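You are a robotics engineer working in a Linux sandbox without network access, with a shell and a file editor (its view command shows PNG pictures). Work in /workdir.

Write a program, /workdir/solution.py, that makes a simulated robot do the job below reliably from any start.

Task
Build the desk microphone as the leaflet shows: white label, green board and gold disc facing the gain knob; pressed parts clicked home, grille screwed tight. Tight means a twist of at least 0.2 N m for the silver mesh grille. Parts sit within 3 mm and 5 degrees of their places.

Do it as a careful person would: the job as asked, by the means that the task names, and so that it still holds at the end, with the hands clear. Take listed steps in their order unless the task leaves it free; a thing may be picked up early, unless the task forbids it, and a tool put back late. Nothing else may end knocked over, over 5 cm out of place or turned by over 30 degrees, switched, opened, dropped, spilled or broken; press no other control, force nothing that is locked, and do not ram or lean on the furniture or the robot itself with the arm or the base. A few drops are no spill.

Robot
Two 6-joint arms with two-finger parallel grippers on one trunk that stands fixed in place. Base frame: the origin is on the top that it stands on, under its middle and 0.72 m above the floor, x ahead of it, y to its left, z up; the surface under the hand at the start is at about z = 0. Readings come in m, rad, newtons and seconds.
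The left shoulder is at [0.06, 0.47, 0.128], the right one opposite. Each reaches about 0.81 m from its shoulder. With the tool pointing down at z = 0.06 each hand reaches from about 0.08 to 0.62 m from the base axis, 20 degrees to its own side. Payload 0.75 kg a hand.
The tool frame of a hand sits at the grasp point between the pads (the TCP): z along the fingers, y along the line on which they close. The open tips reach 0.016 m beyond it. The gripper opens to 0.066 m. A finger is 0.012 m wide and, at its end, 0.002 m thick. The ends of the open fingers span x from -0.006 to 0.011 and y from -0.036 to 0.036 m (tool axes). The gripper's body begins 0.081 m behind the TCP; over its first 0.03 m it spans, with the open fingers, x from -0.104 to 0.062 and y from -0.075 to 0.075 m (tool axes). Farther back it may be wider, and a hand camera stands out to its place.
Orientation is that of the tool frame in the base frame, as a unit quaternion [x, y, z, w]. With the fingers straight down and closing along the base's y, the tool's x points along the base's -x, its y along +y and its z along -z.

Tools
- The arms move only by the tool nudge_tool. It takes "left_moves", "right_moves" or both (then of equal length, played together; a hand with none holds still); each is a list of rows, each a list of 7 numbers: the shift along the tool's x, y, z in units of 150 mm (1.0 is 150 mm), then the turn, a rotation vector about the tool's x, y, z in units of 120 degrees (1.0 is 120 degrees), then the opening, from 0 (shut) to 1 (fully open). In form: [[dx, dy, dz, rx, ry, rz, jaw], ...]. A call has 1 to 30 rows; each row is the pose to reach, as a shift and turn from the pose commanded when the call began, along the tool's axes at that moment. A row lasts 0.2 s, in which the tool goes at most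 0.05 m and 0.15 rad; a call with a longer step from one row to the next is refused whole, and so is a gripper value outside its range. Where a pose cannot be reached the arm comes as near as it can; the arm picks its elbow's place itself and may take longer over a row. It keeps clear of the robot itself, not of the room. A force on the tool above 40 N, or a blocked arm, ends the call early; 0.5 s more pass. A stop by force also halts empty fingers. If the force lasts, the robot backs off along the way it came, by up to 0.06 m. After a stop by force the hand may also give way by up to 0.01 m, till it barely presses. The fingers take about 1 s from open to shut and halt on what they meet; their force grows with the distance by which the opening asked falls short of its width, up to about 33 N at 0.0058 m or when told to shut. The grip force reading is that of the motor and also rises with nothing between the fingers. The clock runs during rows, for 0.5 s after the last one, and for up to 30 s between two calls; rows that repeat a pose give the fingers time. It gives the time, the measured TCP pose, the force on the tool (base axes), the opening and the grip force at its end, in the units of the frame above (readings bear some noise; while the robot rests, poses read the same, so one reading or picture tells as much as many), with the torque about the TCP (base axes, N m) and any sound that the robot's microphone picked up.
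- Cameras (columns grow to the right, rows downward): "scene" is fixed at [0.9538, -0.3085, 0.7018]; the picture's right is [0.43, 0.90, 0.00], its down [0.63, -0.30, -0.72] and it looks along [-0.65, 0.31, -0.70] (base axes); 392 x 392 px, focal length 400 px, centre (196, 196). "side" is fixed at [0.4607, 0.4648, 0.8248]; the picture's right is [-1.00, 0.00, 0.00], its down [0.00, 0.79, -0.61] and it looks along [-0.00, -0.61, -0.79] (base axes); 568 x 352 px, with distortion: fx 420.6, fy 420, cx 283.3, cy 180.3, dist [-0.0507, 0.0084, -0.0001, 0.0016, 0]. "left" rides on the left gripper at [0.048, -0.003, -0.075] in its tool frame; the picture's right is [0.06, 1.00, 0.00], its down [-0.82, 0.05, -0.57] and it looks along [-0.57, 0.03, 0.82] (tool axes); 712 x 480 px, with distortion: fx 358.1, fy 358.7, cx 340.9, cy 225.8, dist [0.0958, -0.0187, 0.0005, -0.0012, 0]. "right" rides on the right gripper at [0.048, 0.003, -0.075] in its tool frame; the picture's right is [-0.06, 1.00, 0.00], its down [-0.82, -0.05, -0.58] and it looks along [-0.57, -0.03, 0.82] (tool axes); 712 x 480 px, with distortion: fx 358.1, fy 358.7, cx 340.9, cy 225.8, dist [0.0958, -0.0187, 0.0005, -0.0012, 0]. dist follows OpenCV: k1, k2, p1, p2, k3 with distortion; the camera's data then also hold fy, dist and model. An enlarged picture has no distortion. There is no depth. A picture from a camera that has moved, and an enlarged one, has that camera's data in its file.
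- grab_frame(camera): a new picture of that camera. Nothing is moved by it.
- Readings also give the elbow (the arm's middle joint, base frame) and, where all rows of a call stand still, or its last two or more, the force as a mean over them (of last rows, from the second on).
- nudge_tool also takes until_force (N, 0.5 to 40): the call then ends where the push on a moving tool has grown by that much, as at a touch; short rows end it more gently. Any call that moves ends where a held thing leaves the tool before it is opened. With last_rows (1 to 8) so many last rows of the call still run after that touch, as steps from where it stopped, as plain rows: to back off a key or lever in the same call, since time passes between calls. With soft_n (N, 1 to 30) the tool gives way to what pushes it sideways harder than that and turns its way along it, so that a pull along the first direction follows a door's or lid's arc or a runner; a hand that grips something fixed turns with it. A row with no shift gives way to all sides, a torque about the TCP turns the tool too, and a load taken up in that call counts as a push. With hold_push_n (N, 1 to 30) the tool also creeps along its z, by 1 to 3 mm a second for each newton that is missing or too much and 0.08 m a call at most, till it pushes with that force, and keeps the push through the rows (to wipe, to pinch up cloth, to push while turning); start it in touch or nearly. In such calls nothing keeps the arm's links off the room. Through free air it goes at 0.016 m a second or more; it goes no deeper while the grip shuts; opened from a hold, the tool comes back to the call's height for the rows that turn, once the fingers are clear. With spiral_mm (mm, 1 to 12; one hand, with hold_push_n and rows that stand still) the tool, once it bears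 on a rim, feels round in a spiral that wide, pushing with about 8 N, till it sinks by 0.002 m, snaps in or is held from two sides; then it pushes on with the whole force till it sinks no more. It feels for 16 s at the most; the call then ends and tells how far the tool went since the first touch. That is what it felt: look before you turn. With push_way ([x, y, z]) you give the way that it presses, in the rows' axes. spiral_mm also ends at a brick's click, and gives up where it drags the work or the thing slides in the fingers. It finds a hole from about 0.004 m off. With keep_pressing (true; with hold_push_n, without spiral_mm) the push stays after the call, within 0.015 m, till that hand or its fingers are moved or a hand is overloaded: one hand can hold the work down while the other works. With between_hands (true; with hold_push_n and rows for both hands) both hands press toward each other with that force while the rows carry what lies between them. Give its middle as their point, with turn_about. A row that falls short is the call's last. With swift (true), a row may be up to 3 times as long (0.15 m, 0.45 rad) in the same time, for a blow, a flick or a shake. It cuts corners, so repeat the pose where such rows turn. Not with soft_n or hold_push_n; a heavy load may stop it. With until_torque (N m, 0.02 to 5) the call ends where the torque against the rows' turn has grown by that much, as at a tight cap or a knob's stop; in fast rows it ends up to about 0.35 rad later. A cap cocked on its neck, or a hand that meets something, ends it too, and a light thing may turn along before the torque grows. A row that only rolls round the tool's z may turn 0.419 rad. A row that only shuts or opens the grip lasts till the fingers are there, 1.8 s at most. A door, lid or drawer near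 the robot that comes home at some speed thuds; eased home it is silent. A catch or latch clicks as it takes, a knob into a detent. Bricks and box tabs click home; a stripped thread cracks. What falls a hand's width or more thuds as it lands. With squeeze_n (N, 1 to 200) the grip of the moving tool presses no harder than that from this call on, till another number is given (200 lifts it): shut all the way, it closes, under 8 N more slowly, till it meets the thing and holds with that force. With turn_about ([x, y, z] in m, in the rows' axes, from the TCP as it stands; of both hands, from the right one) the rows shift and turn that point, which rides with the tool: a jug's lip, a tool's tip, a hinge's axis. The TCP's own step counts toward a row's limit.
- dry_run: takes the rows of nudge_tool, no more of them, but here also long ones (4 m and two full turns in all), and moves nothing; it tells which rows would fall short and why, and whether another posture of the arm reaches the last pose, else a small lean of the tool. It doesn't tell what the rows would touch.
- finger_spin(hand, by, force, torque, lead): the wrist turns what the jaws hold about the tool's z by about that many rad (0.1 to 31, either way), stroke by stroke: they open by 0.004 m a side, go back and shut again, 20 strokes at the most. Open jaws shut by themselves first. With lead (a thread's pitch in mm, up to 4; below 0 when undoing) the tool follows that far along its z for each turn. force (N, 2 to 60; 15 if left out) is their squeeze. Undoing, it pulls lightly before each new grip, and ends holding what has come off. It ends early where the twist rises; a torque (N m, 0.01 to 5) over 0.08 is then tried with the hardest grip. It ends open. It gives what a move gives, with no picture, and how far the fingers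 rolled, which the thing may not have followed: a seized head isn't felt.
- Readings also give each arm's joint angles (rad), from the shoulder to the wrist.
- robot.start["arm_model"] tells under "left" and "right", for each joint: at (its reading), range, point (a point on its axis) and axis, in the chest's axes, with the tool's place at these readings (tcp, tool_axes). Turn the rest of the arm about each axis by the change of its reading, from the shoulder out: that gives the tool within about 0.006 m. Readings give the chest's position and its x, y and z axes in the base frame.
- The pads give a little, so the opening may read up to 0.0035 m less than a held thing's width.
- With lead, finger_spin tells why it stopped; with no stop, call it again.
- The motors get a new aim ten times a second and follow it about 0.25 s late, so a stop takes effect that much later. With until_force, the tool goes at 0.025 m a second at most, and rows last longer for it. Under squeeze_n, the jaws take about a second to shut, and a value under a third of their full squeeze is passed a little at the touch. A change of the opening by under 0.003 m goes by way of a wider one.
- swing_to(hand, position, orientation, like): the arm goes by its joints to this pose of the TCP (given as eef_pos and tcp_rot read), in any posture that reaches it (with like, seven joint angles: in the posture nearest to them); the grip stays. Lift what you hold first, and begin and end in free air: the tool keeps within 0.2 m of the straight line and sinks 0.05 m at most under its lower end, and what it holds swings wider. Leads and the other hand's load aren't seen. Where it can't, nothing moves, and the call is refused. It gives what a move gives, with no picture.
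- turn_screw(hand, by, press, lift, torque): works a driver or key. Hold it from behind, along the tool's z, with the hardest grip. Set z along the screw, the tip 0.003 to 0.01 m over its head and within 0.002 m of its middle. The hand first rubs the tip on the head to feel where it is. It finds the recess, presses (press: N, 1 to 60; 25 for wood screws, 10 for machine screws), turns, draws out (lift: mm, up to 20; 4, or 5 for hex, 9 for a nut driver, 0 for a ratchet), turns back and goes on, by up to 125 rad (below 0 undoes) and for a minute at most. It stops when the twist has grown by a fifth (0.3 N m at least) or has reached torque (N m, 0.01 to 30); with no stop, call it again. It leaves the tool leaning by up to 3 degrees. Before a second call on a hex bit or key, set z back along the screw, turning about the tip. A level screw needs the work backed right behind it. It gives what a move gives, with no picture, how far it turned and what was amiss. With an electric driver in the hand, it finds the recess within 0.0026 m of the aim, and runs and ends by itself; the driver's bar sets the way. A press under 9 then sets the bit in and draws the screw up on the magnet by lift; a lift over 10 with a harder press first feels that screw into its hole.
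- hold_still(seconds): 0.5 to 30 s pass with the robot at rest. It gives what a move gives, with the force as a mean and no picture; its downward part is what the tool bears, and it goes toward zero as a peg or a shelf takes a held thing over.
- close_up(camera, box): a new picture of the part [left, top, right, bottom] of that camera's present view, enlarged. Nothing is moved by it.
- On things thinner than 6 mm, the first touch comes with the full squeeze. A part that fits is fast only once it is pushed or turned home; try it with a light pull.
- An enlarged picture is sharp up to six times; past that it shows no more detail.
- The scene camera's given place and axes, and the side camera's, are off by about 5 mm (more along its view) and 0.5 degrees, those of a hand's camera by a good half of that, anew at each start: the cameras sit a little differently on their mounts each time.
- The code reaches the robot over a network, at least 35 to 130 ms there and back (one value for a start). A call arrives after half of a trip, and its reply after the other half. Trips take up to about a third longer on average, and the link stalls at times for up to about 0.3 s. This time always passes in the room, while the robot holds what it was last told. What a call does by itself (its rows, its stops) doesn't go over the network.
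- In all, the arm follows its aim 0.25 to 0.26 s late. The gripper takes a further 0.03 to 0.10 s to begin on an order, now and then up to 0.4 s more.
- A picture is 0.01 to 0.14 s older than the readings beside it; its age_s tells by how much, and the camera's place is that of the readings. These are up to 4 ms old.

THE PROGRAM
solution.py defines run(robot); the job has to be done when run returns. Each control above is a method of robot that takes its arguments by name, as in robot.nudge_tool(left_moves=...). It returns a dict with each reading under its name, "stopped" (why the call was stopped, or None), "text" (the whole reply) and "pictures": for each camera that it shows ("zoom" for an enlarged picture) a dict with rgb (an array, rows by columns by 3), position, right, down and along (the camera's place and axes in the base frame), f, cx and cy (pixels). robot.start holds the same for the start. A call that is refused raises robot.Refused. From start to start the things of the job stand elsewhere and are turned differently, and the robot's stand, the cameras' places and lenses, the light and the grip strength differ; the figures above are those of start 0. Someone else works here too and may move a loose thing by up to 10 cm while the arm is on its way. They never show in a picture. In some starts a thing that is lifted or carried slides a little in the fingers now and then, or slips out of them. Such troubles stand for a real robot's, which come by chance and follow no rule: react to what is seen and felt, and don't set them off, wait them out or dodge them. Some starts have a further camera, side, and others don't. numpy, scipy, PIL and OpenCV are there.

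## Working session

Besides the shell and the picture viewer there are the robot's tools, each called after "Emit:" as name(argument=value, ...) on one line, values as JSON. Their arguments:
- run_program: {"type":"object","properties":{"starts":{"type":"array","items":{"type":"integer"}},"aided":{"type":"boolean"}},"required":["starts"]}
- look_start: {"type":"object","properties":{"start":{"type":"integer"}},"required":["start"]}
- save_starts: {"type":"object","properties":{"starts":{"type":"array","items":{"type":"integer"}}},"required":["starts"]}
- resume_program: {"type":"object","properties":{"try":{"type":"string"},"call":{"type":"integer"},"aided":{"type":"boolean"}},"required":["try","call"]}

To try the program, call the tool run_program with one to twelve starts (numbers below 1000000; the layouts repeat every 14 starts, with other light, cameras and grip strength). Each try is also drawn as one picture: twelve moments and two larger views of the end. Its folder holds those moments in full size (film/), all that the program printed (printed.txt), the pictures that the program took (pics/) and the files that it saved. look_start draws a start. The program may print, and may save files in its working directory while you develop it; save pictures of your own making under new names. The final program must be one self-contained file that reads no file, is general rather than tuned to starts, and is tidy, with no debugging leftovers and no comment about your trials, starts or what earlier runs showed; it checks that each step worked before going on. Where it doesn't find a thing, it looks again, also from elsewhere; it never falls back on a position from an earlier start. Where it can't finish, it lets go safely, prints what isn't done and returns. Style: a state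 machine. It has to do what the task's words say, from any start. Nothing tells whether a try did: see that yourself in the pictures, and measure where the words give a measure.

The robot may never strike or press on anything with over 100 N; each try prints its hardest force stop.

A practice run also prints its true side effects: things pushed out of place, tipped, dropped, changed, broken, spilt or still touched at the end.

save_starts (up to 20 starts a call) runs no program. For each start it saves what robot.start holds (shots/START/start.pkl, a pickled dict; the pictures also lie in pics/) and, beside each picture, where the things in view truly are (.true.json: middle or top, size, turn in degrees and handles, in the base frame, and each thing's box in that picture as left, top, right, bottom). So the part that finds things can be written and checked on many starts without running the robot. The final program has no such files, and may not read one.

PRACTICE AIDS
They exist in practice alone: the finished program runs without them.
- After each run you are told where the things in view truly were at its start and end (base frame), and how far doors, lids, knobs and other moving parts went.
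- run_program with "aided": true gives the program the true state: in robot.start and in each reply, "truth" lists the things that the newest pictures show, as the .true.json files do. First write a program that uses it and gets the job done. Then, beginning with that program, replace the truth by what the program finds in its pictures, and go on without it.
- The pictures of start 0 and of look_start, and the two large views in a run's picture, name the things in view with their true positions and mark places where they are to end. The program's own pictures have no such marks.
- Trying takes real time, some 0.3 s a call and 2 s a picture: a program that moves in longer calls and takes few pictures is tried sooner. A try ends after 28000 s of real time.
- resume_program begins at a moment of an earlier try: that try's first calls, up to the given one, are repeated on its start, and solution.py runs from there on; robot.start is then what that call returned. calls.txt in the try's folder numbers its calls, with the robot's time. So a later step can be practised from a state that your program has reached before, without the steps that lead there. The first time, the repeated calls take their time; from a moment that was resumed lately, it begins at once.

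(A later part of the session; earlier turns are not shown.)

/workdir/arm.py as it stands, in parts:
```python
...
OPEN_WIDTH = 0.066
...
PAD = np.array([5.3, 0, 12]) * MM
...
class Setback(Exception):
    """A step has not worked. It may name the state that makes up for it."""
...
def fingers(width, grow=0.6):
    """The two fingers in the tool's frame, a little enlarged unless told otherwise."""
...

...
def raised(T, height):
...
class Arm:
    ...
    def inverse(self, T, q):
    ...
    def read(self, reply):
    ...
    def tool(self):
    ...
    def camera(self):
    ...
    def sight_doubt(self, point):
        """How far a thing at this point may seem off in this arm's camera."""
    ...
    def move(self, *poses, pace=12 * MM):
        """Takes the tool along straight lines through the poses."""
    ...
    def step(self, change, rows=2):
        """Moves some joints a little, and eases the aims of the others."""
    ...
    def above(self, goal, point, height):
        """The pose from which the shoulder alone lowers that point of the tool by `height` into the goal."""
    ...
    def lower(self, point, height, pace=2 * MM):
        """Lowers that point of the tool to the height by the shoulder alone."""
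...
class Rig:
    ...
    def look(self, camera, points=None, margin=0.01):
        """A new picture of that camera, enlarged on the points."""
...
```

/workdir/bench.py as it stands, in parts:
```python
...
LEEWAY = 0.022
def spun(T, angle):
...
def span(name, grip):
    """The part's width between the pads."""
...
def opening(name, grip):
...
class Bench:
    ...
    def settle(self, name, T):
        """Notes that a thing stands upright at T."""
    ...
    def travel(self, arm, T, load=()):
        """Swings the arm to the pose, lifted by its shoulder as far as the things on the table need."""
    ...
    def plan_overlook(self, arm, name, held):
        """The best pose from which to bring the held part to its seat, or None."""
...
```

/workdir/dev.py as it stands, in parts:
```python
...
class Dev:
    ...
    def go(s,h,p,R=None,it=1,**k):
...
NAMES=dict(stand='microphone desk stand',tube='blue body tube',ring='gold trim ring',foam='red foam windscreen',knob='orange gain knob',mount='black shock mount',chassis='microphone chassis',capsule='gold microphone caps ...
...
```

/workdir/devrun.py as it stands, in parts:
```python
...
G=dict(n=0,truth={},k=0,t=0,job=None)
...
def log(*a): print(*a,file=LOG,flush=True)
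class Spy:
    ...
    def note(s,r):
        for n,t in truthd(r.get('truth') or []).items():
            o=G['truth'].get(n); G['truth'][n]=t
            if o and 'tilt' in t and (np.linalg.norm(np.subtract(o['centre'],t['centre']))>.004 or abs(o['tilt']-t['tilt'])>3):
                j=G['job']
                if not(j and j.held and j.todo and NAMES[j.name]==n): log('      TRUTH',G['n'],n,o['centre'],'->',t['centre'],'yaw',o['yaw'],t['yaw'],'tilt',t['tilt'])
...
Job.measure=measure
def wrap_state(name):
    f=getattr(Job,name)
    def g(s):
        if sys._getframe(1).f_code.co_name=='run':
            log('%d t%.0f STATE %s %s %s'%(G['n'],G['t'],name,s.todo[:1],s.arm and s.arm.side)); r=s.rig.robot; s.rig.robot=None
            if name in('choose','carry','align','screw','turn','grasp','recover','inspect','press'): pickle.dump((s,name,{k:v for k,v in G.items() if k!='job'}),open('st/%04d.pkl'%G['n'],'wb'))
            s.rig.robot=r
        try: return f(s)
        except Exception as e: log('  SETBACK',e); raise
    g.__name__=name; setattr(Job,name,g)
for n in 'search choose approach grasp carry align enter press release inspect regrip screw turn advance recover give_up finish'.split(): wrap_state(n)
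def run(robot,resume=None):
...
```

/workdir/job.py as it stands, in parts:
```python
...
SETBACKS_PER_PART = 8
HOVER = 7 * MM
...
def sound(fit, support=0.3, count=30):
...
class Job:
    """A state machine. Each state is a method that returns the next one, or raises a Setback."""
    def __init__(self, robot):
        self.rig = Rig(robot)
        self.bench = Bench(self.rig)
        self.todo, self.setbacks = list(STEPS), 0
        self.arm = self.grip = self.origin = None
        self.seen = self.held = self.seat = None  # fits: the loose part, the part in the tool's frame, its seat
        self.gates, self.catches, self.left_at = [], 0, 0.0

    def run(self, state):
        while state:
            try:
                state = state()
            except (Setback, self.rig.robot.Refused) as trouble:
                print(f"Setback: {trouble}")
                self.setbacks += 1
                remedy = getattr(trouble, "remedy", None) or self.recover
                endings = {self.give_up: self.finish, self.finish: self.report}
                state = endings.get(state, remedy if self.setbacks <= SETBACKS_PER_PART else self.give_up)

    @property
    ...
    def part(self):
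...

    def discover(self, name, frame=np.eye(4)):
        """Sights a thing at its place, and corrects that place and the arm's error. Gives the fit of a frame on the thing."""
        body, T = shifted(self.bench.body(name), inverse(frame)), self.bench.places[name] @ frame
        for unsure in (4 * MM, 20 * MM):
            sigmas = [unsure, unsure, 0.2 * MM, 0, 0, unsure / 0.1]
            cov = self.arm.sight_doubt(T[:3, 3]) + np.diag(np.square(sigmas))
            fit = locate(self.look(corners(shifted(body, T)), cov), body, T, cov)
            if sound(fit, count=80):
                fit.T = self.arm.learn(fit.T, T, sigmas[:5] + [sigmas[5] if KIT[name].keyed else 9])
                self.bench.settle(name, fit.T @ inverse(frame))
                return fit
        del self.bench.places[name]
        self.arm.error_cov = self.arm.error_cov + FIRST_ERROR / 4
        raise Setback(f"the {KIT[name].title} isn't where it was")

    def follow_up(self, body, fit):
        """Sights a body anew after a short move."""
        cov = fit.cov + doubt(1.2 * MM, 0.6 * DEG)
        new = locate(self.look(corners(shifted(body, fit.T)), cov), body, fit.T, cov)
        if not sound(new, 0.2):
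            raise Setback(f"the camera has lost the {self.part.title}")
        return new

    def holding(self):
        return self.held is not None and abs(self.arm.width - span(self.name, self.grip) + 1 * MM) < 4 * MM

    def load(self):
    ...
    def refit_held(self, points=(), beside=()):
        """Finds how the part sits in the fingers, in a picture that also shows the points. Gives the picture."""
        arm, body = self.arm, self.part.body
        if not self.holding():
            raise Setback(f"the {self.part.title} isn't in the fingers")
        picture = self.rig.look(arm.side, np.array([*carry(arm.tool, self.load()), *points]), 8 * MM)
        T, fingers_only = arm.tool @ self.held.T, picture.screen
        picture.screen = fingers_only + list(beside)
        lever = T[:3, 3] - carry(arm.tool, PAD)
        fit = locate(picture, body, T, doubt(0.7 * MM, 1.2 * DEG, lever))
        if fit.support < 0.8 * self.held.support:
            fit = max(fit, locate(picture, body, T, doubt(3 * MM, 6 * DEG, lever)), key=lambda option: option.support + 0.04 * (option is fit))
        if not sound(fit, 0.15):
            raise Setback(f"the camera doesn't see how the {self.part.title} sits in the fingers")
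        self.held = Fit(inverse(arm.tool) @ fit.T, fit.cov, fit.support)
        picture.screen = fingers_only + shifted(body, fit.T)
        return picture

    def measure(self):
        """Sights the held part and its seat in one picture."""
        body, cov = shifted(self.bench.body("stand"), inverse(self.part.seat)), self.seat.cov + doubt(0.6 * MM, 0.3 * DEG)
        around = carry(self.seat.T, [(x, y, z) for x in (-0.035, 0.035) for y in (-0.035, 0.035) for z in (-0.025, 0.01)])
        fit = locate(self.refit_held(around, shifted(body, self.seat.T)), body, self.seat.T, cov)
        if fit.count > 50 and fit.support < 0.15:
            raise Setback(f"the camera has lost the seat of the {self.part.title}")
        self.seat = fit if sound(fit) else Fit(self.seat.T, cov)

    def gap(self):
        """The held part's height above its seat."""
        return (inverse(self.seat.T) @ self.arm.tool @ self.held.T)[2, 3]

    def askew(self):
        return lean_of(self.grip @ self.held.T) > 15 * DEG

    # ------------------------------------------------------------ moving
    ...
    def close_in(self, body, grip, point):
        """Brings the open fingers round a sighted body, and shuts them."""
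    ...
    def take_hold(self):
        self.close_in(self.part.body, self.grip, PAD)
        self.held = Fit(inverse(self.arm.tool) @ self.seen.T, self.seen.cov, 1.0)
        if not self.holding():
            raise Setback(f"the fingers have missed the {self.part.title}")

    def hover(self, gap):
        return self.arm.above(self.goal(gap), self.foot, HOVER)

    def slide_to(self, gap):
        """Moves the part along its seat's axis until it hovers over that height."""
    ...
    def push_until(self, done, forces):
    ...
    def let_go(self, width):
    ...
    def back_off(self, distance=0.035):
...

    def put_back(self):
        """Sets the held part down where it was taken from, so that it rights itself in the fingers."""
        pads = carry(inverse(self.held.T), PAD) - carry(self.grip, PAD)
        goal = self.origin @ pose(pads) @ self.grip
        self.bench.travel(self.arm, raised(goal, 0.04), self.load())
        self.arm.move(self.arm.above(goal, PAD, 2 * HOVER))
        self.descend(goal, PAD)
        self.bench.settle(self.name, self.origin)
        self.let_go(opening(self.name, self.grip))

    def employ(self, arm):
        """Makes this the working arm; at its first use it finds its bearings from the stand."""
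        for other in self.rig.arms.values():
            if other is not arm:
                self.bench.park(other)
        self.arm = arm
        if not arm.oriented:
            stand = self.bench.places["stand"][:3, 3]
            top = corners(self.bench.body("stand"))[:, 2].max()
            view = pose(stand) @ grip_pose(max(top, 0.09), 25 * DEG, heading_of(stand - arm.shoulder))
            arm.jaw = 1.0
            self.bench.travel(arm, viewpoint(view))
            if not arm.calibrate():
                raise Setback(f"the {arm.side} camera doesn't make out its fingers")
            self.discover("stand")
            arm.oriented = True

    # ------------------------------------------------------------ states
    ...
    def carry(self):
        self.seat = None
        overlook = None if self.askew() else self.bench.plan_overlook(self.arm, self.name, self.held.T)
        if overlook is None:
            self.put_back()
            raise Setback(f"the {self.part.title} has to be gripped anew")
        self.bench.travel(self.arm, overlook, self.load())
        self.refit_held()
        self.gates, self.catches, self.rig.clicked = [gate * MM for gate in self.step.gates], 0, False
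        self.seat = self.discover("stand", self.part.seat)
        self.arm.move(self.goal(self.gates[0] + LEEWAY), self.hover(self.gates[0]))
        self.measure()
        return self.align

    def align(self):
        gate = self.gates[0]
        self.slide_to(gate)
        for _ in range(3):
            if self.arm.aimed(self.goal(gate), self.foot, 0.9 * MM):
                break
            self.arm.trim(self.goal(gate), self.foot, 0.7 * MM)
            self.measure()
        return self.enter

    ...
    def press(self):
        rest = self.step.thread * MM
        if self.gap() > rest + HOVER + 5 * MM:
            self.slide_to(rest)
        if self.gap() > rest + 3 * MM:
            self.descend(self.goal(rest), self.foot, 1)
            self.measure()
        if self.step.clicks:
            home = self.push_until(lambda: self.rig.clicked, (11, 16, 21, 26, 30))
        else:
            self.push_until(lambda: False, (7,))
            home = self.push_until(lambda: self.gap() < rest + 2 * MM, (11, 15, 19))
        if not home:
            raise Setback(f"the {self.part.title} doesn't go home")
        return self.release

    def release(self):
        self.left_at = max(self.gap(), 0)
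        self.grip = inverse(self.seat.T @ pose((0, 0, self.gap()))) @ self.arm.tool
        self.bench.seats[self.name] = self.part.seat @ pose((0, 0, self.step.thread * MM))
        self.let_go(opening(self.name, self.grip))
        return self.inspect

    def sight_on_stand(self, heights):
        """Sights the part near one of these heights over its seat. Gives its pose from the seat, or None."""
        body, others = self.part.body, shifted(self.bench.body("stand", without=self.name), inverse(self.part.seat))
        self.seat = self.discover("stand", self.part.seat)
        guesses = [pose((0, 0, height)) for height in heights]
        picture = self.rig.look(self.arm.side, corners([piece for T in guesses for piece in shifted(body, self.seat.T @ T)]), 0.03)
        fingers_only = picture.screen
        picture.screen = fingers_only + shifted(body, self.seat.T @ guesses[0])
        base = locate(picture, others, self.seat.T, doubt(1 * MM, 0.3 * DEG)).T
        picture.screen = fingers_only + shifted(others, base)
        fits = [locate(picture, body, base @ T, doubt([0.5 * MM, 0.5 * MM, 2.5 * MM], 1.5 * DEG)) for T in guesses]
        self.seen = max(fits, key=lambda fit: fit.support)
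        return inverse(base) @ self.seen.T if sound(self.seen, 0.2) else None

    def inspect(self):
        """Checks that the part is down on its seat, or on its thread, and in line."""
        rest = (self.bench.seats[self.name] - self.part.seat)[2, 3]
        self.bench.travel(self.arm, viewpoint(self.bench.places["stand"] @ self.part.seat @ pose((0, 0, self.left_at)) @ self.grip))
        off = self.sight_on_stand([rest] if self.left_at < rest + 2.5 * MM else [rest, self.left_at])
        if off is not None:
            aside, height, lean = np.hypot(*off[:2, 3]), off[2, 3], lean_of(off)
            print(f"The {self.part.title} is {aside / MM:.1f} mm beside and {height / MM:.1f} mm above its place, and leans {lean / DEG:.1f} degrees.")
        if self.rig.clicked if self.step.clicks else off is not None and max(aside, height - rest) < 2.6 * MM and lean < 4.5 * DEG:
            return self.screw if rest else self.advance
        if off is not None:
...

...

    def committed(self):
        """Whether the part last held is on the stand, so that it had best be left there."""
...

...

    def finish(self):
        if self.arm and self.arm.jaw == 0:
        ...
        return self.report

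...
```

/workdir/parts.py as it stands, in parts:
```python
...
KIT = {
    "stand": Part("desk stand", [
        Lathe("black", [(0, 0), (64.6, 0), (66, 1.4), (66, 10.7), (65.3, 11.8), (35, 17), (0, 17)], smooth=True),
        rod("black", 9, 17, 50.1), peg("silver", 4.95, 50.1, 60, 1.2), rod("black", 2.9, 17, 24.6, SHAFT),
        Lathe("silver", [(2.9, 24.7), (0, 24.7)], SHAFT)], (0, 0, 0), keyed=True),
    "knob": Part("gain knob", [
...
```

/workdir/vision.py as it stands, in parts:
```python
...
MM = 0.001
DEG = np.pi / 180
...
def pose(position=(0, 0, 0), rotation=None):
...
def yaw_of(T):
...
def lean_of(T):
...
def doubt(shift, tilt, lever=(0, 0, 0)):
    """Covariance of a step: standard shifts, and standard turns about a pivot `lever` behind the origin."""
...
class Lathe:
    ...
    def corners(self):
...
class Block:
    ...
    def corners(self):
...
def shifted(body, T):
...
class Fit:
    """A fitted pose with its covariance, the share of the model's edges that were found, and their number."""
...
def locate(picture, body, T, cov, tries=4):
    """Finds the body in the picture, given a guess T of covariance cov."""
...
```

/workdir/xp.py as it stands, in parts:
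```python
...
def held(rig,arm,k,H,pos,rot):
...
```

View /workdir/runs/029_start13/film.png

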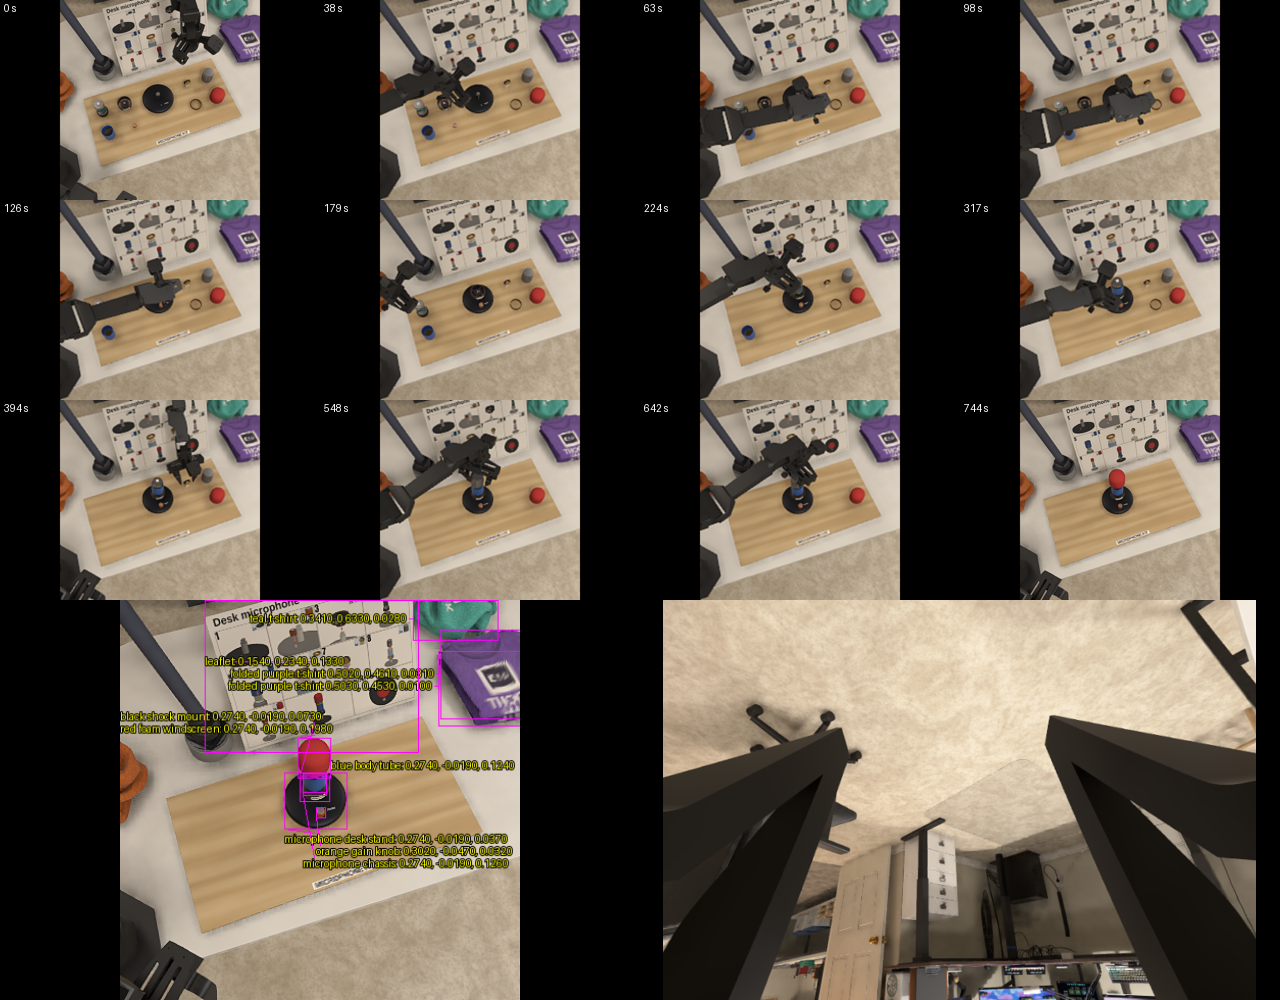

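```bash
cd /workdir && mkdir -p bak/v2 && cp arm.py bench.py job.py search.py parts.py vision.py bak/v2/ && python3 - <<'EOF'
s=open('job.py').read()
def rep(a,b,n=1):
    global s
    assert s.count(a)==n,(a,s.count(a))
    s=s.replace(a,b)
rep('''    def discover(self, name, frame=np.eye(4)):
        """Sights a thing at its place, and corrects that place and the arm's error. Gives the fit of a frame on the thing."""
        body, T = shifted(self.bench.body(name), inverse(frame)), self.bench.places[name] @ frame
        for unsure in (4 * MM, 20 * MM):
            sigmas = [unsure, unsure, 0.2 * MM, 0, 0, unsure / 0.1]
            cov = self.arm.sight_doubt(T[:3, 3]) + np.diag(np.square(sigmas))
            fit = locate(self.look(corners(shifted(body, T)), cov), body, T, cov)
''','''    def discover(self, name, frame=np.eye(4), without=None):
        """Sights a thing at its place, and corrects that place and the arm's error. Gives the fit of a frame on the thing."""
        body, T = shifted(self.bench.body(name, without), inverse(frame)), self.bench.places[name] @ frame
        for unsure in (4 * MM, 20 * MM):
            sigmas = [unsure, unsure, 0.2 * MM, 0, 0, unsure / 0.1]
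            cov = self.arm.sight_doubt(T[:3, 3]) + np.diag(np.square(sigmas))
            picture = self.look(corners(shifted(body, T)), cov)
            picture.screen += shifted(KIT[without].body, T) if without else []
            fit = locate(picture, body, T, cov)
''')
rep('''        if not sound(new, 0.2):
''','''        if not sound(new, 0.28):
''')
rep('''        return self.held is not None and abs(self.arm.width - span(self.name, self.grip) + 1 * MM) < 4 * MM
''','''        return self.held is not None and self.arm.width > 4 * MM
''')
rep('''        if fit.support < 0.8 * self.held.support:
            fit = max(fit, locate(picture, body, T, doubt(3 * MM, 6 * DEG, lever)), key=lambda option: option.support + 0.04 * (option is fit))
        if not sound(fit, 0.15):
            raise Setback(f"the camera doesn't see how the {self.part.title} sits in the fingers")
        self.held = Fit(inverse(arm.tool) @ fit.T, fit.cov, fit.support)
        picture.screen = fingers_only + shifted(body, fit.T)
        return picture
''','''        if fit.support < 0.8 * self.held.support:
            fit = max(fit, locate(picture, body, T, doubt(3 * MM, 6 * DEG, lever)), key=lambda option: option.support + 0.04 * (option is fit))
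        if not sound(fit):
            fit = self.find_slid(T)
        self.held = Fit(inverse(arm.tool) @ fit.T, fit.cov, fit.support)
        picture.screen = fingers_only + shifted(body, fit.T)
        return picture

    def find_slid(self, T):
        """Looks for the held part anywhere from T down to where the fingers would lose it."""
        arm, body = self.arm, self.part.body
        drops = np.arange(0, self.part.height + 8 * MM - self.step.height * MM - self.slid(), 6 * MM)
        guesses = [T @ pose((0, 0, -drop)) for drop in (0, *drops)]
        picture = self.rig.look(arm.side, corners(shifted(body, T) + shifted(body, guesses[-1])), 0.015)
        fits = [locate(picture, body, guess, doubt(2.5 * MM, 8 * DEG, guess[:3, 3] - carry(arm.tool, PAD))) for guess in guesses[1:] or guesses]
        fit = max(fits, key=lambda option: option.support)
        if sound(fit, 0.28):
            return fit
        self.held = Fit(inverse(arm.tool) @ guesses[-1], self.held.cov, 1.0)
        raise Setback(f"the camera doesn't see how the {self.part.title} sits in the fingers", self.recover if self.entered() else self.put_back)
''')
rep('''    def askew(self):
        return lean_of(self.grip @ self.held.T) > 15 * DEG
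''','''    def slid(self):
        """How far the held part has slid down in the fingers."""
        return (carry(inverse(self.held.T), PAD) - carry(self.grip, PAD))[2]

    def askew(self):
        return lean_of(self.grip @ self.held.T) > 15 * DEG

    def entered(self):
        """Whether the held part is past the first rim on its way to its seat."""
        return self.seat is not None and len(self.gates) < len(self.step.gates)
''')
rep('''        self.close_in(self.part.body, self.grip, PAD)
        self.held = Fit(inverse(self.arm.tool) @ self.seen.T, self.seen.cov, 1.0)
        if not self.holding():
            raise Setback(f"the fingers have missed the {self.part.title}")
''','''        self.close_in(self.part.body, self.grip, PAD)
        if abs(self.arm.width - span(self.name, self.grip) + 1 * MM) > 4 * MM:
            raise Setback(f"the fingers have missed the {self.part.title}")
        self.held = Fit(inverse(self.arm.tool) @ self.seen.T, self.seen.cov, 1.0)
''')
i=s.index('    def put_back(self):'); j=s.index('    def employ(self, arm):')
s=s[:i]+'''    def set_down(self, goal):
        """Lowers the held part from above the goal until it is there or stands, and lets go."""
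        for _ in range(20):
            height = carry(self.arm.tool, PAD)[2]
            self.arm.lower(PAD, max(height - 6 * MM, carry(goal, PAD)[2] - 1 * MM))
            if height - carry(self.arm.tool, PAD)[2] < 1.5 * MM:
                break
        self.let_go(opening(self.name, self.grip))

'''+s[j:]
rep('''        self.seat = None
        overlook = None if self.askew() else self.bench.plan_overlook(self.arm, self.name, self.held.T)
        if overlook is None:
            self.put_back()
            raise Setback(f"the {self.part.title} has to be gripped anew")
        self.bench.travel(self.arm, overlook, self.load())
        self.refit_held()
        self.gates, self.catches, self.rig.clicked = [gate * MM for gate in self.step.gates], 0, False
''','''        self.seat = None
        self.check_grip()
        overlook = self.bench.plan_overlook(self.arm, self.name, self.held.T)
        if overlook is None:
            raise Setback(f"this grip doesn't take the {self.part.title} to its seat", self.put_back)
        self.bench.travel(self.arm, overlook, self.load())
        self.refit_held()
        self.check_grip()
        self.arm.move(raised(self.arm.tool, self.slid())) if False else None
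        self.gates, self.catches, self.rig.clicked = [gate * MM for gate in self.step.gates], 0, False
''')
rep('''        self.arm.move(raised(self.arm.tool, self.slid())) if False else None
''','')
rep('''    def hover(self, gap):
''','''    def check_grip(self):
        if (self.askew() or self.slid() > 10 * MM) and not self.entered():
            raise Setback(f"the {self.part.title} has slid in the fingers", self.put_back)

    def hover(self, gap):
''')
rep('''        gate = self.gates[0]
        self.slide_to(gate)
''','''        gate = self.gates[0]
        self.check_grip()
        self.slide_to(gate)
''')
rep('''            home = self.push_until(lambda: self.rig.clicked, (11, 16, 21, 26, 30))
''','''            home = self.push_until(lambda: self.rig.clicked, (11, 16, 21, 26, 30)) or (self.gap() < 1.2 * MM and not self.askew())
            self.rig.clicked = home
''')
rep('''        self.grip = inverse(self.seat.T @ pose((0, 0, self.gap()))) @ self.arm.tool
''','''        self.grip = spun(np.eye(4), yaw_of(inverse(self.seat.T) @ self.arm.tool @ self.held.T)) @ self.grip
''')
rep('''        self.seat = self.discover("stand", self.part.seat)
        guesses = [pose((0, 0, height)) for height in heights]
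''','''        self.seat = self.discover("stand", self.part.seat, self.name)
        guesses = [pose((0, 0, height)) for height in heights]
''')
rep('''if sound(self.seen, 0.2) else None''','''if sound(self.seen, 0.32) else None''')
rep('''        off = self.sight_on_stand([rest] if self.left_at < rest + 2.5 * MM else [rest, self.left_at])
''','''        off = self.sight_on_stand([rest] + [height for height in (self.left_at, *self.gates) if height > rest + 2.5 * MM])
''')
rep('''max(aside, height - rest) < 2.6 * MM''','''max(aside, abs(height - rest)) < 2.6 * MM''')
i=s.index('    def committed(self):'); j=s.index('    def finish(self):')
s=s[:i]+'''    def put_back(self):
        """Sets the held part down where it was taken from, to grip it anew."""
        self.seat, goal = None, self.origin @ self.grip
        self.arm.move(raised(self.arm.tool, LEEWAY), pace=6 * MM)
        self.bench.travel(self.arm, raised(goal, self.slid() + 0.04), self.load())
        self.arm.move(self.arm.above(raised(goal, self.slid()), PAD, 2 * HOVER))
        self.bench.settle(self.name, self.origin)
        self.set_down(goal)
        return self.choose if self.setbacks <= SETBACKS_PER_PART else self.finish

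    def recover(self):
        """Gets the hand clear, with the part if it still holds it and that isn't on the stand yet."""
        over_seat = self.held and self.seat and np.hypot(*(inverse(self.seat.T) @ self.arm.tool @ self.held.T)[:2, 3]) < 8 * MM
        if over_seat and (self.entered() or not self.holding()):
            return self.release
        if self.holding():
            self.arm.move(raised(self.arm.tool, LEEWAY), pace=6 * MM)
        elif self.arm and self.arm.jaw == 0:
            self.let_go(OPEN_WIDTH)
        elif self.arm and self.arm.tool[2, 3] < 0.24:
            self.back_off()
        return self.choose

    def give_up(self):
        return self.put_back if self.holding() and not self.entered() else self.finish

'''+s[j:]
rep('''                endings = {self.give_up: self.finish, self.finish: self.report}
                state = endings.get(state, remedy if self.setbacks <= SETBACKS_PER_PART else self.give_up)
''','''                endings = [remedy] * SETBACKS_PER_PART + [self.give_up, self.give_up, self.finish, self.finish, self.report]
                state = endings[self.setbacks - 1]
''')
open('job.py','w').write(s)
d=open('devrun.py').read()
d=d.replace("advance recover give_up finish'","advance put_back recover give_up finish'")
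d=d.replace("log('%d t%.0f STATE %s %s %s'%(G['n'],G['t'],name,s.todo[:1],s.arm and s.arm.side))","st=G['truth'].get(NAMES['stand'],{}); log('%d t%.0f STATE %s %s %s'%(G['n'],G['t'],name,s.todo[:1],s.arm and s.arm.side),*([st.get('centre'),st.get('yaw')] if name=='choose' else []))")
d=d.replace("if o and 'tilt' in t and","if o and 'tilt' in t and 'shirt' not in n and")
d=d.replace("def wrap_state(name):","""real_refit=Job.refit_held
def refit(s,*a):
    b=s.slid(); p=real_refit(s,*a)
    if abs(s.slid()-b)>2*MM: log('  SLID %s %.1f -> %.1f lean %.1f'%(s.name,b/MM,s.slid()/MM,lean_of(s.grip@s.held.T)/DEG))
    return p
Job.refit_held=refit
def wrap_state(name):""")
open('devrun.py','w').write(d)
EOF
cat > build.py <<'EOF'
"""concatenates the modules into one file"""
import re,sys
out=['"""Builds the desk microphone: finds each part by fitting its shape to the pictures, and puts it in under the eye of the hand\'s camera."""']
for m in 'vision parts search arm bench job'.split():
    out.append(re.sub(r'^from \w+ import \*\n+','',open(m+'.py').read()).rstrip()+'\n\n')
open(sys.argv[1] if len(sys.argv)>1 else 'final.py','w').write('\n'.join(out).rstrip()+'\n')
EOF
python3 build.py && python3 -c "import final, devrun" && wc final.py && sed -n 15,40p job.py
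```

```text
 1734 10614 85787 final.py
    return fit.support > support and fit.count > count


class Job:
    """A state machine. Each state is a method that returns the next one, or raises a Setback."""

    def __init__(self, robot):
        self.rig = Rig(robot)
        self.bench = Bench(self.rig)
        self.todo, self.setbacks = list(STEPS), 0
        self.arm = self.grip = self.origin = None
        self.seen = self.held = self.seat = None  # fits: the loose part, the part in the tool's frame, its seat
        self.gates, self.catches, self.left_at = [], 0, 0.0

    def run(self, state):
        while state:
            try:
                state = state()
            except (Setback, self.rig.robot.Refused) as trouble:
                print(f"Setback: {trouble}")
                self.setbacks += 1
                remedy = getattr(trouble, "remedy", None) or self.recover
                endings = [remedy] * SETBACKS_PER_PART + [self.give_up, self.give_up, self.finish, self.finish, self.report]
                state = endings[self.setbacks - 1]

    @property
```

Emit:
run_program(starts=[16,18,20,22,24,25], aided=true)

```text
start 16: the program ran to its end; ended at 654 s after 426 calls; force stops 0; side effects: none; picture: runs/030_start16/film.png
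truly, at the start (base frame, m): microphone desk stand middle [0.361, -0.073, 0.037], turned 135.0 degrees; blue body tube middle [0.584, -0.182, 0.032], turned 135.0 degrees; gold trim ring middle [0.318, 0.082, 0.012], turned 135.0 degrees; red foam windscreen middle [0.25, 0.149, 0.036], turned 135.0 degrees; orange gain knob middle [0.509, -0.108, 0.014], turned 135.0 degrees; black shock mount middle [0.446, -0.186, 0.023], turned 135.0 degrees; microphone chassis middle [0.513, -0.253, 0.056], turned 135.0 degrees; gold microphone capsule middle [0.247, 0.011, 0.027], turned 135.0 degrees; silver mesh grille middle [0.18, 0.078, 0.036], turned 135.0 degrees; leaflet middle [0.218, -0.3, 0.133], turned 138.0 degrees; microphone kit board middle [0.389, -0.045, 0.004], turned 135.0 degrees
truly, at the end (base frame, m): microphone desk stand middle [0.36, -0.074, 0.037], turned 135.0 degrees; blue body tube middle [0.36, -0.075, 0.124], turned 147.0 degrees; gold trim ring middle [0.36, -0.074, 0.154], turned -143.0 degrees; red foam windscreen middle [0.36, -0.075, 0.198], turned -98.0 degrees; orange gain knob middle [0.388, -0.046, 0.032], turned -132.0 degrees; black shock mount middle [0.36, -0.074, 0.073], turned 135.0 degrees; microphone chassis middle [0.36, -0.074, 0.126], turned 135.0 degrees; gold microphone capsule middle [0.36, -0.074, 0.187], turned 131.0 degrees; silver mesh grille middle [0.36, -0.074, 0.188], turned 53.0 degrees; leaflet middle [0.218, -0.3, 0.133], turned 138.0 degrees; orange t-shirt middle [0.573, -0.514, 0.028], its own corners (two of the hem, then the upper outer ends) [[0.684, -0.469, 0.002], [0.53, -0.476, 0.001], [0.558, -0.475, 0.017], [0.657, -0.544, 0.001]], the middle of its top edge [0.509, -0.546, 0.006], 21% lying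 open
The gain knob is 0.8 mm beside and 1.3 mm above its place, and leans 0.9 degrees.
The gain knob is in place.
The shock mount is 0.4 mm beside and 0.9 mm above its place, and leans 0.1 degrees.
The shock mount is in place.
The chassis is 0.0 mm beside and 0.5 mm above its place, and leans 0.2 degrees.
The chassis is in place.
The body tube is 0.5 mm beside and -0.2 mm above its place, and leans 0.3 degrees.
The body tube is in place.
The trim ring is 0.2 mm beside and 0.1 mm above its place, and leans 0.3 degrees.
The trim ring is in place.
The capsule is 0.4 mm beside and 0.1 mm above its place, and leans 0.3 degrees.
The capsule is in place.
The mesh grille is 0.7 mm beside and 2.4 mm above its place, and leans 0.4 degrees.
The twist reads 0.43 N m.
The mesh grille is 1.1 mm beside and -1.2 mm above its place, and leans 0.5 degrees.
The mesh grille is in place.
The foam windscreen is 0.5 mm beside and 0.5 mm above its place, and leans 0.9 degrees.
The foam windscreen is in place.
The microphone is built.
calls 426 sim 654 real 1324

start 18: the program ran to its end; ended at 608 s after 408 calls; force stops 0; side effects: none; picture: runs/030_start18/film.png
truly, at the start (base frame, m): microphone desk stand middle [0.374, -0.082, 0.037], turned 137.0 degrees; blue body tube middle [0.601, -0.182, 0.032], turned 137.0 degrees; gold trim ring middle [0.325, 0.071, 0.012], turned 137.0 degrees; red foam windscreen middle [0.255, 0.136, 0.036], turned 137.0 degrees; orange gain knob middle [0.524, -0.111, 0.014], turned 137.0 degrees; black shock mount middle [0.463, -0.192, 0.023], turned 137.0 degrees; microphone chassis middle [0.533, -0.256, 0.056], turned 137.0 degrees; gold microphone capsule middle [0.257, -0.002, 0.027], turned 137.0 degrees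; silver mesh grille middle [0.187, 0.062, 0.036], turned 137.0 degrees; leaflet middle [0.247, -0.323, 0.133], turned 138.0 degrees; microphone kit board middle [0.401, -0.053, 0.004], turned 137.0 degrees
truly, at the end (base frame, m): microphone desk stand middle [0.373, -0.084, 0.037], turned 137.0 degrees; blue body tube middle [0.373, -0.084, 0.124], turned 118.0 degrees; gold trim ring middle [0.373, -0.084, 0.154], turned 99.0 degrees; red foam windscreen middle [0.372, -0.084, 0.198], turned 128.0 degrees; orange gain knob middle [0.4, -0.054, 0.032], turned 68.0 degrees; black shock mount middle [0.373, -0.084, 0.073], turned 137.0 degrees; microphone chassis middle [0.373, -0.084, 0.126], turned 137.0 degrees; gold microphone capsule middle [0.373, -0.084, 0.187], turned 137.0 degrees; silver mesh grille middle [0.373, -0.084, 0.188], turned 15.0 degrees; leaflet middle [0.247, -0.323, 0.133], turned 138.0 degrees; orange t-shirt middle [0.573, -0.514, 0.028], its own corners (two of the hem, then the upper outer ends) [[0.684, -0.469, 0.002], [0.53, -0.476, 0.001], [0.558, -0.475, 0.017], [0.657, -0.544, 0.001]], the middle of its top edge [0.509, -0.546, 0.006], 21% lying open
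The gain knob is 1.1 mm beside and 0.5 mm above its place, and leans 1.3 degrees.
The gain knob is in place.
The shock mount is 0.4 mm beside and 0.9 mm above its place, and leans 0.2 degrees.
The shock mount is in place.
The chassis is 0.1 mm beside and 0.2 mm above its place, and leans 0.0 degrees.
The chassis is in place.
The body tube is 0.2 mm beside and -0.0 mm above its place, and leans 0.1 degrees.
The body tube is in place.
The trim ring is 0.4 mm beside and 0.4 mm above its place, and leans 0.1 degrees.
The trim ring is in place.
The capsule is 0.5 mm beside and 0.6 mm above its place, and leans 0.7 degrees.
The capsule is in place.
The mesh grille is 1.1 mm beside and 2.5 mm above its place, and leans 0.2 degrees.
The twist reads 0.48 N m.
The mesh grille is 1.1 mm beside and -0.7 mm above its place, and leans 0.2 degrees.
The mesh grille is in place.
The foam windscreen is 0.8 mm beside and 0.4 mm above its place, and leans 0.3 degrees.
The foam windscreen is in place.
The microphone is built.
calls 408 sim 608 real 1235

start 20: the program ran to its end; ended at 2307 s after 1050 calls; force stops 0; side effects: none; picture: runs/030_start20/film.png
truly, at the start (base frame, m): microphone desk stand middle [0.293, 0.001, 0.037], turned 44.0 degrees; blue body tube middle [0.18, -0.22, 0.032], turned 44.0 degrees; gold trim ring middle [0.449, 0.041, 0.012], turned 44.0 degrees; red foam windscreen middle [0.518, 0.107, 0.036], turned 44.0 degrees; orange gain knob middle [0.255, -0.147, 0.014], turned 44.0 degrees; black shock mount middle [0.179, -0.082, 0.023], turned 44.0 degrees; microphone chassis middle [0.11, -0.148, 0.056], turned 44.0 degrees; gold microphone capsule middle [0.38, 0.113, 0.027], turned 44.0 degrees; silver mesh grille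 middle [0.448, 0.179, 0.036], turned 44.0 degrees; leaflet middle [0.165, 0.273, 0.133], turned 38.0 degrees; microphone kit board middle [0.321, -0.028, 0.004], turned 44.0 degrees; folded purple t-shirt middle [0.502, 0.461, 0.031], turned 46.0 degrees; folded purple t-shirt middle [0.503, 0.453, 0.01], turned 44.0 degrees
truly, at the end (base frame, m): microphone desk stand middle [0.298, 0.062, 0.037], turned 109.0 degrees; blue body tube middle [0.298, 0.062, 0.124], turned -97.0 degrees; gold trim ring middle [0.298, 0.062, 0.154], turned 100.0 degrees; red foam windscreen middle [0.517, 0.109, 0.036], turned 44.0 degrees; orange gain knob middle [0.336, 0.075, 0.032], turned 13.0 degrees; black shock mount middle [0.298, 0.062, 0.073], turned 110.0 degrees; microphone chassis middle [0.298, 0.062, 0.126], turned 109.0 degrees; gold microphone capsule middle [0.298, 0.062, 0.187], turned 112.0 degrees; silver mesh grille middle [0.298, 0.062, 0.191], turned -60.0 degrees; folded purple t-shirt middle [0.502, 0.461, 0.031], turned 46.0 degrees; teal t-shirt middle [0.341, 0.633, 0.028], its own corners (two of the hem, then the upper outer ends) [[0.296, 0.744, 0.002], [0.303, 0.589, 0.001], [0.302, 0.618, 0.017], [0.371, 0.717, 0.001]], the middle of its top edge [0.374, 0.568, 0.006], 21% lying open; folded purple t-shirt middle [0.503, 0.453, 0.01], turned 44.0 degrees; leaflet middle [0.165, 0.273, 0.133], turned 38.0 degrees
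The gain knob is 1.7 mm beside and 1.2 mm above its place, and leans 1.6 degrees.
The gain knob is in place.
The shock mount is 0.3 mm beside and 0.8 mm above its place, and leans 0.2 degrees.
The shock mount is in place.
The chassis is 0.1 mm beside and 0.2 mm above its place, and leans 0.2 degrees.
The chassis is in place.
Setback: the body tube isn't where it was
The body tube is 0.6 mm beside and 0.0 mm above its place, and leans 0.1 degrees.
The body tube is in place.
The trim ring is 0.5 mm beside and 0.4 mm above its place, and leans 0.1 degrees.
The trim ring is in place.
The capsule is 0.6 mm beside and 0.6 mm above its place, and leans 0.9 degrees.
The capsule is in place.
The mesh grille is 0.9 mm beside and 2.8 mm above its place, and leans 0.7 degrees.
The twist reads 0.04 N m.
The twist reads -0.07 N m.
The twist reads -0.02 N m.
Setback: the fingers have missed the mesh grille
The mesh grille is 0.5 mm beside and 1.0 mm above its place, and leans 4.8 degrees.
Setback: the mesh grille isn't home
The mesh grille is 1.5 mm beside and 1.9 mm above its place, and leans 0.3 degrees.
The twist reads -0.03 N m.
The twist reads -0.07 N m.
Setback: the fingers have missed the mesh grille
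The mesh grille is 3.2 mm beside and 4.9 mm above its place, and leans 9.4 degrees.
Setback: the mesh grille isn't home
The mesh grille is 1.1 mm beside and 2.5 mm above its place, and leans 0.3 degrees.
Setback: the mesh grille doesn't get tight
The mesh grille is 0.8 mm beside and 2.4 mm above its place, and leans 0.3 degrees.
Setback: the mesh grille doesn't get tight
The mesh grille is 1.0 mm beside and 2.4 mm above its place, and leans 0.3 degrees.
Setback: the mesh grille doesn't get tight
The mesh grille is 1.1 mm beside and 2.4 mm above its place, and leans 0.3 degrees.
Setback: the mesh grille doesn't get tight
The mesh grille is 1.3 mm beside and 2.2 mm above its place, and leans 0.4 degrees.
Setback: the mesh grille doesn't get tight
Not done: mesh grille, foam windscreen
calls 1050 sim 2307 real 4169

start 22: the program ran to its end; ended at 654 s after 460 calls; force stops 0; side effects: none; picture: runs/030_start22/film.png
truly, at the start (base frame, m): microphone desk stand middle [0.364, -0.072, 0.037], turned 134.0 degrees; blue body tube middle [0.586, -0.185, 0.032], turned 134.0 degrees; gold trim ring middle [0.324, 0.084, 0.012], turned 134.0 degrees; red foam windscreen middle [0.257, 0.152, 0.036], turned 134.0 degrees; orange gain knob middle [0.512, -0.109, 0.014], turned 134.0 degrees; black shock mount middle [0.448, -0.186, 0.023], turned 134.0 degrees; microphone chassis middle [0.514, -0.254, 0.056], turned 134.0 degrees; gold microphone capsule middle [0.252, 0.014, 0.027], turned 134.0 degrees; silver mesh grille middle [0.186, 0.082, 0.036], turned 134.0 degrees; leaflet middle [0.166, -0.277, 0.133], turned 149.0 degrees; microphone kit board middle [0.393, -0.044, 0.004], turned 134.0 degrees; orange t-shirt middle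 [0.573, -0.514, 0.028], its own corners (two of the hem, then the upper outer ends) [[0.684, -0.469, 0.002], [0.53, -0.476, 0.001], [0.558, -0.475, 0.017], [0.657, -0.544, 0.001]], the middle of its top edge [0.509, -0.546, 0.006], 21% lying open
truly, at the end (base frame, m): microphone desk stand middle [0.363, -0.074, 0.037], turned 134.0 degrees; blue body tube middle [0.363, -0.074, 0.124], turned 113.0 degrees; gold trim ring middle [0.363, -0.074, 0.154], turned -129.0 degrees; red foam windscreen middle [0.363, -0.074, 0.198], turned -93.0 degrees; orange gain knob middle [0.392, -0.046, 0.032], turned -130.0 degrees; black shock mount middle [0.363, -0.074, 0.073], turned 134.0 degrees; microphone chassis middle [0.363, -0.074, 0.126], turned 134.0 degrees; gold microphone capsule middle [0.363, -0.074, 0.187], turned 134.0 degrees; silver mesh grille middle [0.363, -0.074, 0.188], turned 53.0 degrees; leaflet middle [0.166, -0.277, 0.133], turned 149.0 degrees; orange t-shirt middle [0.573, -0.514, 0.028], its own corners (two of the hem, then the upper outer ends) [[0.684, -0.469, 0.002], [0.53, -0.476, 0.001], [0.558, -0.475, 0.017], [0.657, -0.544, 0.001]], the middle of its top edge [0.509, -0.546, 0.006], 21% lying open
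The gain knob is 1.3 mm beside and 1.3 mm above its place, and leans 1.4 degrees.
The gain knob is in place.
The shock mount is 0.2 mm beside and 1.0 mm above its place, and leans 0.2 degrees.
The shock mount is in place.
The chassis is 0.1 mm beside and 0.5 mm above its place, and leans 0.2 degrees.
The chassis is in place.
The body tube is 0.3 mm beside and -0.4 mm above its place, and leans 0.5 degrees.
The body tube is in place.
The trim ring is 0.5 mm beside and 0.2 mm above its place, and leans 0.2 degrees.
The trim ring is in place.
The capsule is 0.2 mm beside and -0.1 mm above its place, and leans 0.1 degrees.
The capsule is in place.
The mesh grille is 0.4 mm beside and 2.6 mm above its place, and leans 0.7 degrees.
The twist reads 0.47 N m.
The mesh grille is 1.0 mm beside and -1.2 mm above its place, and leans 0.6 degrees.
The mesh grille is in place.
The foam windscreen is 1.0 mm beside and -0.0 mm above its place, and leans 0.8 degrees.
The foam windscreen is in place.
The microphone is built.
calls 460 sim 654 real 1337

start 24: the program ran to its end; ended at 3347 s after 1290 calls; force stops 0; side effects: none; picture: runs/030_start24/film.png
truly, at the start (base frame, m): microphone desk stand middle [0.295, 0.008, 0.037], turned 44.0 degrees; blue body tube middle [0.183, -0.214, 0.032], turned 44.0 degrees; gold trim ring middle [0.451, 0.048, 0.012], turned 44.0 degrees; red foam windscreen middle [0.519, 0.114, 0.036], turned 44.0 degrees; orange gain knob middle [0.258, -0.14, 0.014], turned 44.0 degrees; black shock mount middle [0.181, -0.076, 0.023], turned 44.0 degrees; microphone chassis middle [0.113, -0.142, 0.056], turned 44.0 degrees; gold microphone capsule middle [0.382, 0.12, 0.027], turned 44.0 degrees; silver mesh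 grille middle [0.45, 0.186, 0.036], turned 44.0 degrees; leaflet middle [0.165, 0.26, 0.133], turned 36.0 degrees; microphone kit board middle [0.323, -0.021, 0.004], turned 44.0 degrees; folded purple t-shirt middle [0.502, 0.461, 0.031], turned 46.0 degrees; folded purple t-shirt middle [0.503, 0.453, 0.01], turned 44.0 degrees
truly, at the end (base frame, m): microphone desk stand middle [0.292, 0.023, 0.037], turned 53.0 degrees; blue body tube middle [0.293, 0.023, 0.124], turned -141.0 degrees; gold trim ring middle [0.292, 0.022, 0.154], turned 37.0 degrees; red foam windscreen middle [0.517, 0.118, 0.036], turned 44.0 degrees; orange gain knob middle [0.324, -0.001, 0.032], turned -48.0 degrees; black shock mount middle [0.292, 0.023, 0.073], turned 54.0 degrees; microphone chassis middle [0.292, 0.023, 0.126], turned 52.0 degrees; gold microphone capsule middle [0.292, 0.023, 0.187], turned 54.0 degrees; silver mesh grille middle [0.293, 0.023, 0.191], turned -167.0 degrees; folded purple t-shirt middle [0.502, 0.461, 0.031], turned 46.0 degrees; teal t-shirt middle [0.341, 0.633, 0.028], its own corners (two of the hem, then the upper outer ends) [[0.296, 0.744, 0.002], [0.303, 0.589, 0.001], [0.302, 0.618, 0.017], [0.371, 0.717, 0.001]], the middle of its top edge [0.374, 0.568, 0.006], 21% lying open; folded purple t-shirt middle [0.503, 0.453, 0.01], turned 44.0 degrees; leaflet middle [0.165, 0.26, 0.133], turned 36.0 degrees
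The gain knob is 1.6 mm beside and 1.3 mm above its place, and leans 1.7 degrees.
The gain knob is in place.
The shock mount is 0.2 mm beside and 0.9 mm above its place, and leans 0.2 degrees.
The shock mount is in place.
The chassis is 0.2 mm beside and 0.4 mm above its place, and leans 0.2 degrees.
The chassis is in place.
Setback: the body tube has slid in the fingers
The body tube is 0.5 mm beside and -0.0 mm above its place, and leans 0.1 degrees.
The body tube is in place.
The trim ring is 0.3 mm beside and 0.2 mm above its place, and leans 0.1 degrees.
The trim ring is in place.
The capsule is 0.6 mm beside and 0.6 mm above its place, and leans 0.5 degrees.
The capsule is in place.
The mesh grille is 0.5 mm beside and 3.0 mm above its place, and leans 0.3 degrees.
Setback: the mesh grille doesn't get tight
The mesh grille is 1.4 mm beside and 2.4 mm above its place, and leans 0.3 degrees.
Setback: the mesh grille doesn't get tight
The mesh grille is 1.1 mm beside and 2.1 mm above its place, and leans 0.5 degrees.
Setback: the mesh grille doesn't get tight
The mesh grille is 1.3 mm beside and 2.3 mm above its place, and leans 0.4 degrees.
Setback: the mesh grille doesn't get tight
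The mesh grille is 0.9 mm beside and 2.0 mm above its place, and leans 0.5 degrees.
Setback: the mesh grille doesn't get tight
The mesh grille is 0.6 mm beside and 2.2 mm above its place, and leans 0.5 degrees.
Setback: the mesh grille doesn't get tight
The mesh grille is 0.6 mm beside and 2.0 mm above its place, and leans 0.6 degrees.
Setback: the mesh grille doesn't get tight
The mesh grille is 0.3 mm beside and 2.1 mm above its place, and leans 0.5 degrees.
Setback: the mesh grille doesn't get tight
The mesh grille is 0.8 mm beside and 2.0 mm above its place, and leans 0.6 degrees.
Setback: the mesh grille doesn't get tight
Not done: mesh grille, foam windscreen
calls 1290 sim 3347 real 5628

start 25: the program ran to its end; ended at 599 s after 387 calls; force stops 0; side effects: none; picture: runs/030_start25/film.png
truly, at the start (base frame, m): microphone desk stand middle [0.351, -0.066, 0.037], turned 135.0 degrees; blue body tube middle [0.573, -0.178, 0.032], turned 135.0 degrees; gold trim ring middle [0.31, 0.089, 0.012], turned 135.0 degrees; red foam windscreen middle [0.243, 0.157, 0.036], turned 135.0 degrees; orange gain knob middle [0.499, -0.103, 0.014], turned 135.0 degrees; black shock mount middle [0.435, -0.18, 0.023], turned 135.0 degrees; microphone chassis middle [0.502, -0.248, 0.056], turned 135.0 degrees; gold microphone capsule middle [0.239, 0.019, 0.027], turned 135.0 degrees; silver mesh grille middle [0.172, 0.087, 0.036], turned 135.0 degrees; leaflet middle [0.23, -0.315, 0.133], turned 138.0 degrees; microphone kit board middle [0.38, -0.038, 0.004], turned 135.0 degrees
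truly, at the end (base frame, m): microphone desk stand middle [0.35, -0.067, 0.037], turned 134.0 degrees; blue body tube middle [0.35, -0.067, 0.124], turned 139.0 degrees; gold trim ring middle [0.35, -0.067, 0.154], turned 44.0 degrees; red foam windscreen middle [0.35, -0.067, 0.198], turned -96.0 degrees; orange gain knob middle [0.379, -0.039, 0.032], turned -132.0 degrees; black shock mount middle [0.35, -0.067, 0.073], turned 135.0 degrees; microphone chassis middle [0.35, -0.067, 0.126], turned 134.0 degrees; gold microphone capsule middle [0.35, -0.067, 0.187], turned 133.0 degrees; silver mesh grille middle [0.35, -0.067, 0.188], turned 71.0 degrees; leaflet middle [0.23, -0.315, 0.133], turned 138.0 degrees; orange t-shirt middle [0.573, -0.514, 0.028], its own corners (two of the hem, then the upper outer ends) [[0.684, -0.469, 0.002], [0.53, -0.476, 0.001], [0.558, -0.475, 0.017], [0.657, -0.544, 0.001]], the middle of its top edge [0.509, -0.546, 0.006], 21% lying open
The gain knob is 1.2 mm beside and 0.8 mm above its place, and leans 1.3 degrees.
The gain knob is in place.
The shock mount is 0.4 mm beside and 0.9 mm above its place, and leans 0.1 degrees.
The shock mount is in place.
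The chassis is 0.1 mm beside and 0.3 mm above its place, and leans 0.1 degrees.
The chassis is in place.
The body tube is 0.4 mm beside and -0.2 mm above its place, and leans 0.3 degrees.
The body tube is in place.
Setback: the camera has lost the trim ring
Setback: the trim ring has shifted
The trim ring is 0.7 mm beside and 0.1 mm above its place, and leans 0.4 degrees.
The trim ring is in place.
The capsule is 0.5 mm beside and -0.2 mm above its place, and leans 0.3 degrees.
The capsule is in place.
The mesh grille is 0.8 mm beside and 2.3 mm above its place, and leans 0.6 degrees.
The twist reads 0.51 N m.
The mesh grille is 1.2 mm beside and -1.3 mm above its place, and leans 0.5 degrees.
The mesh grille is in place.
The foam windscreen is 0.1 mm beside and 0.7 mm above its place, and leans 0.7 degrees.
The foam windscreen is in place.
The microphone is built.
calls 387 sim 599 real 1177
```

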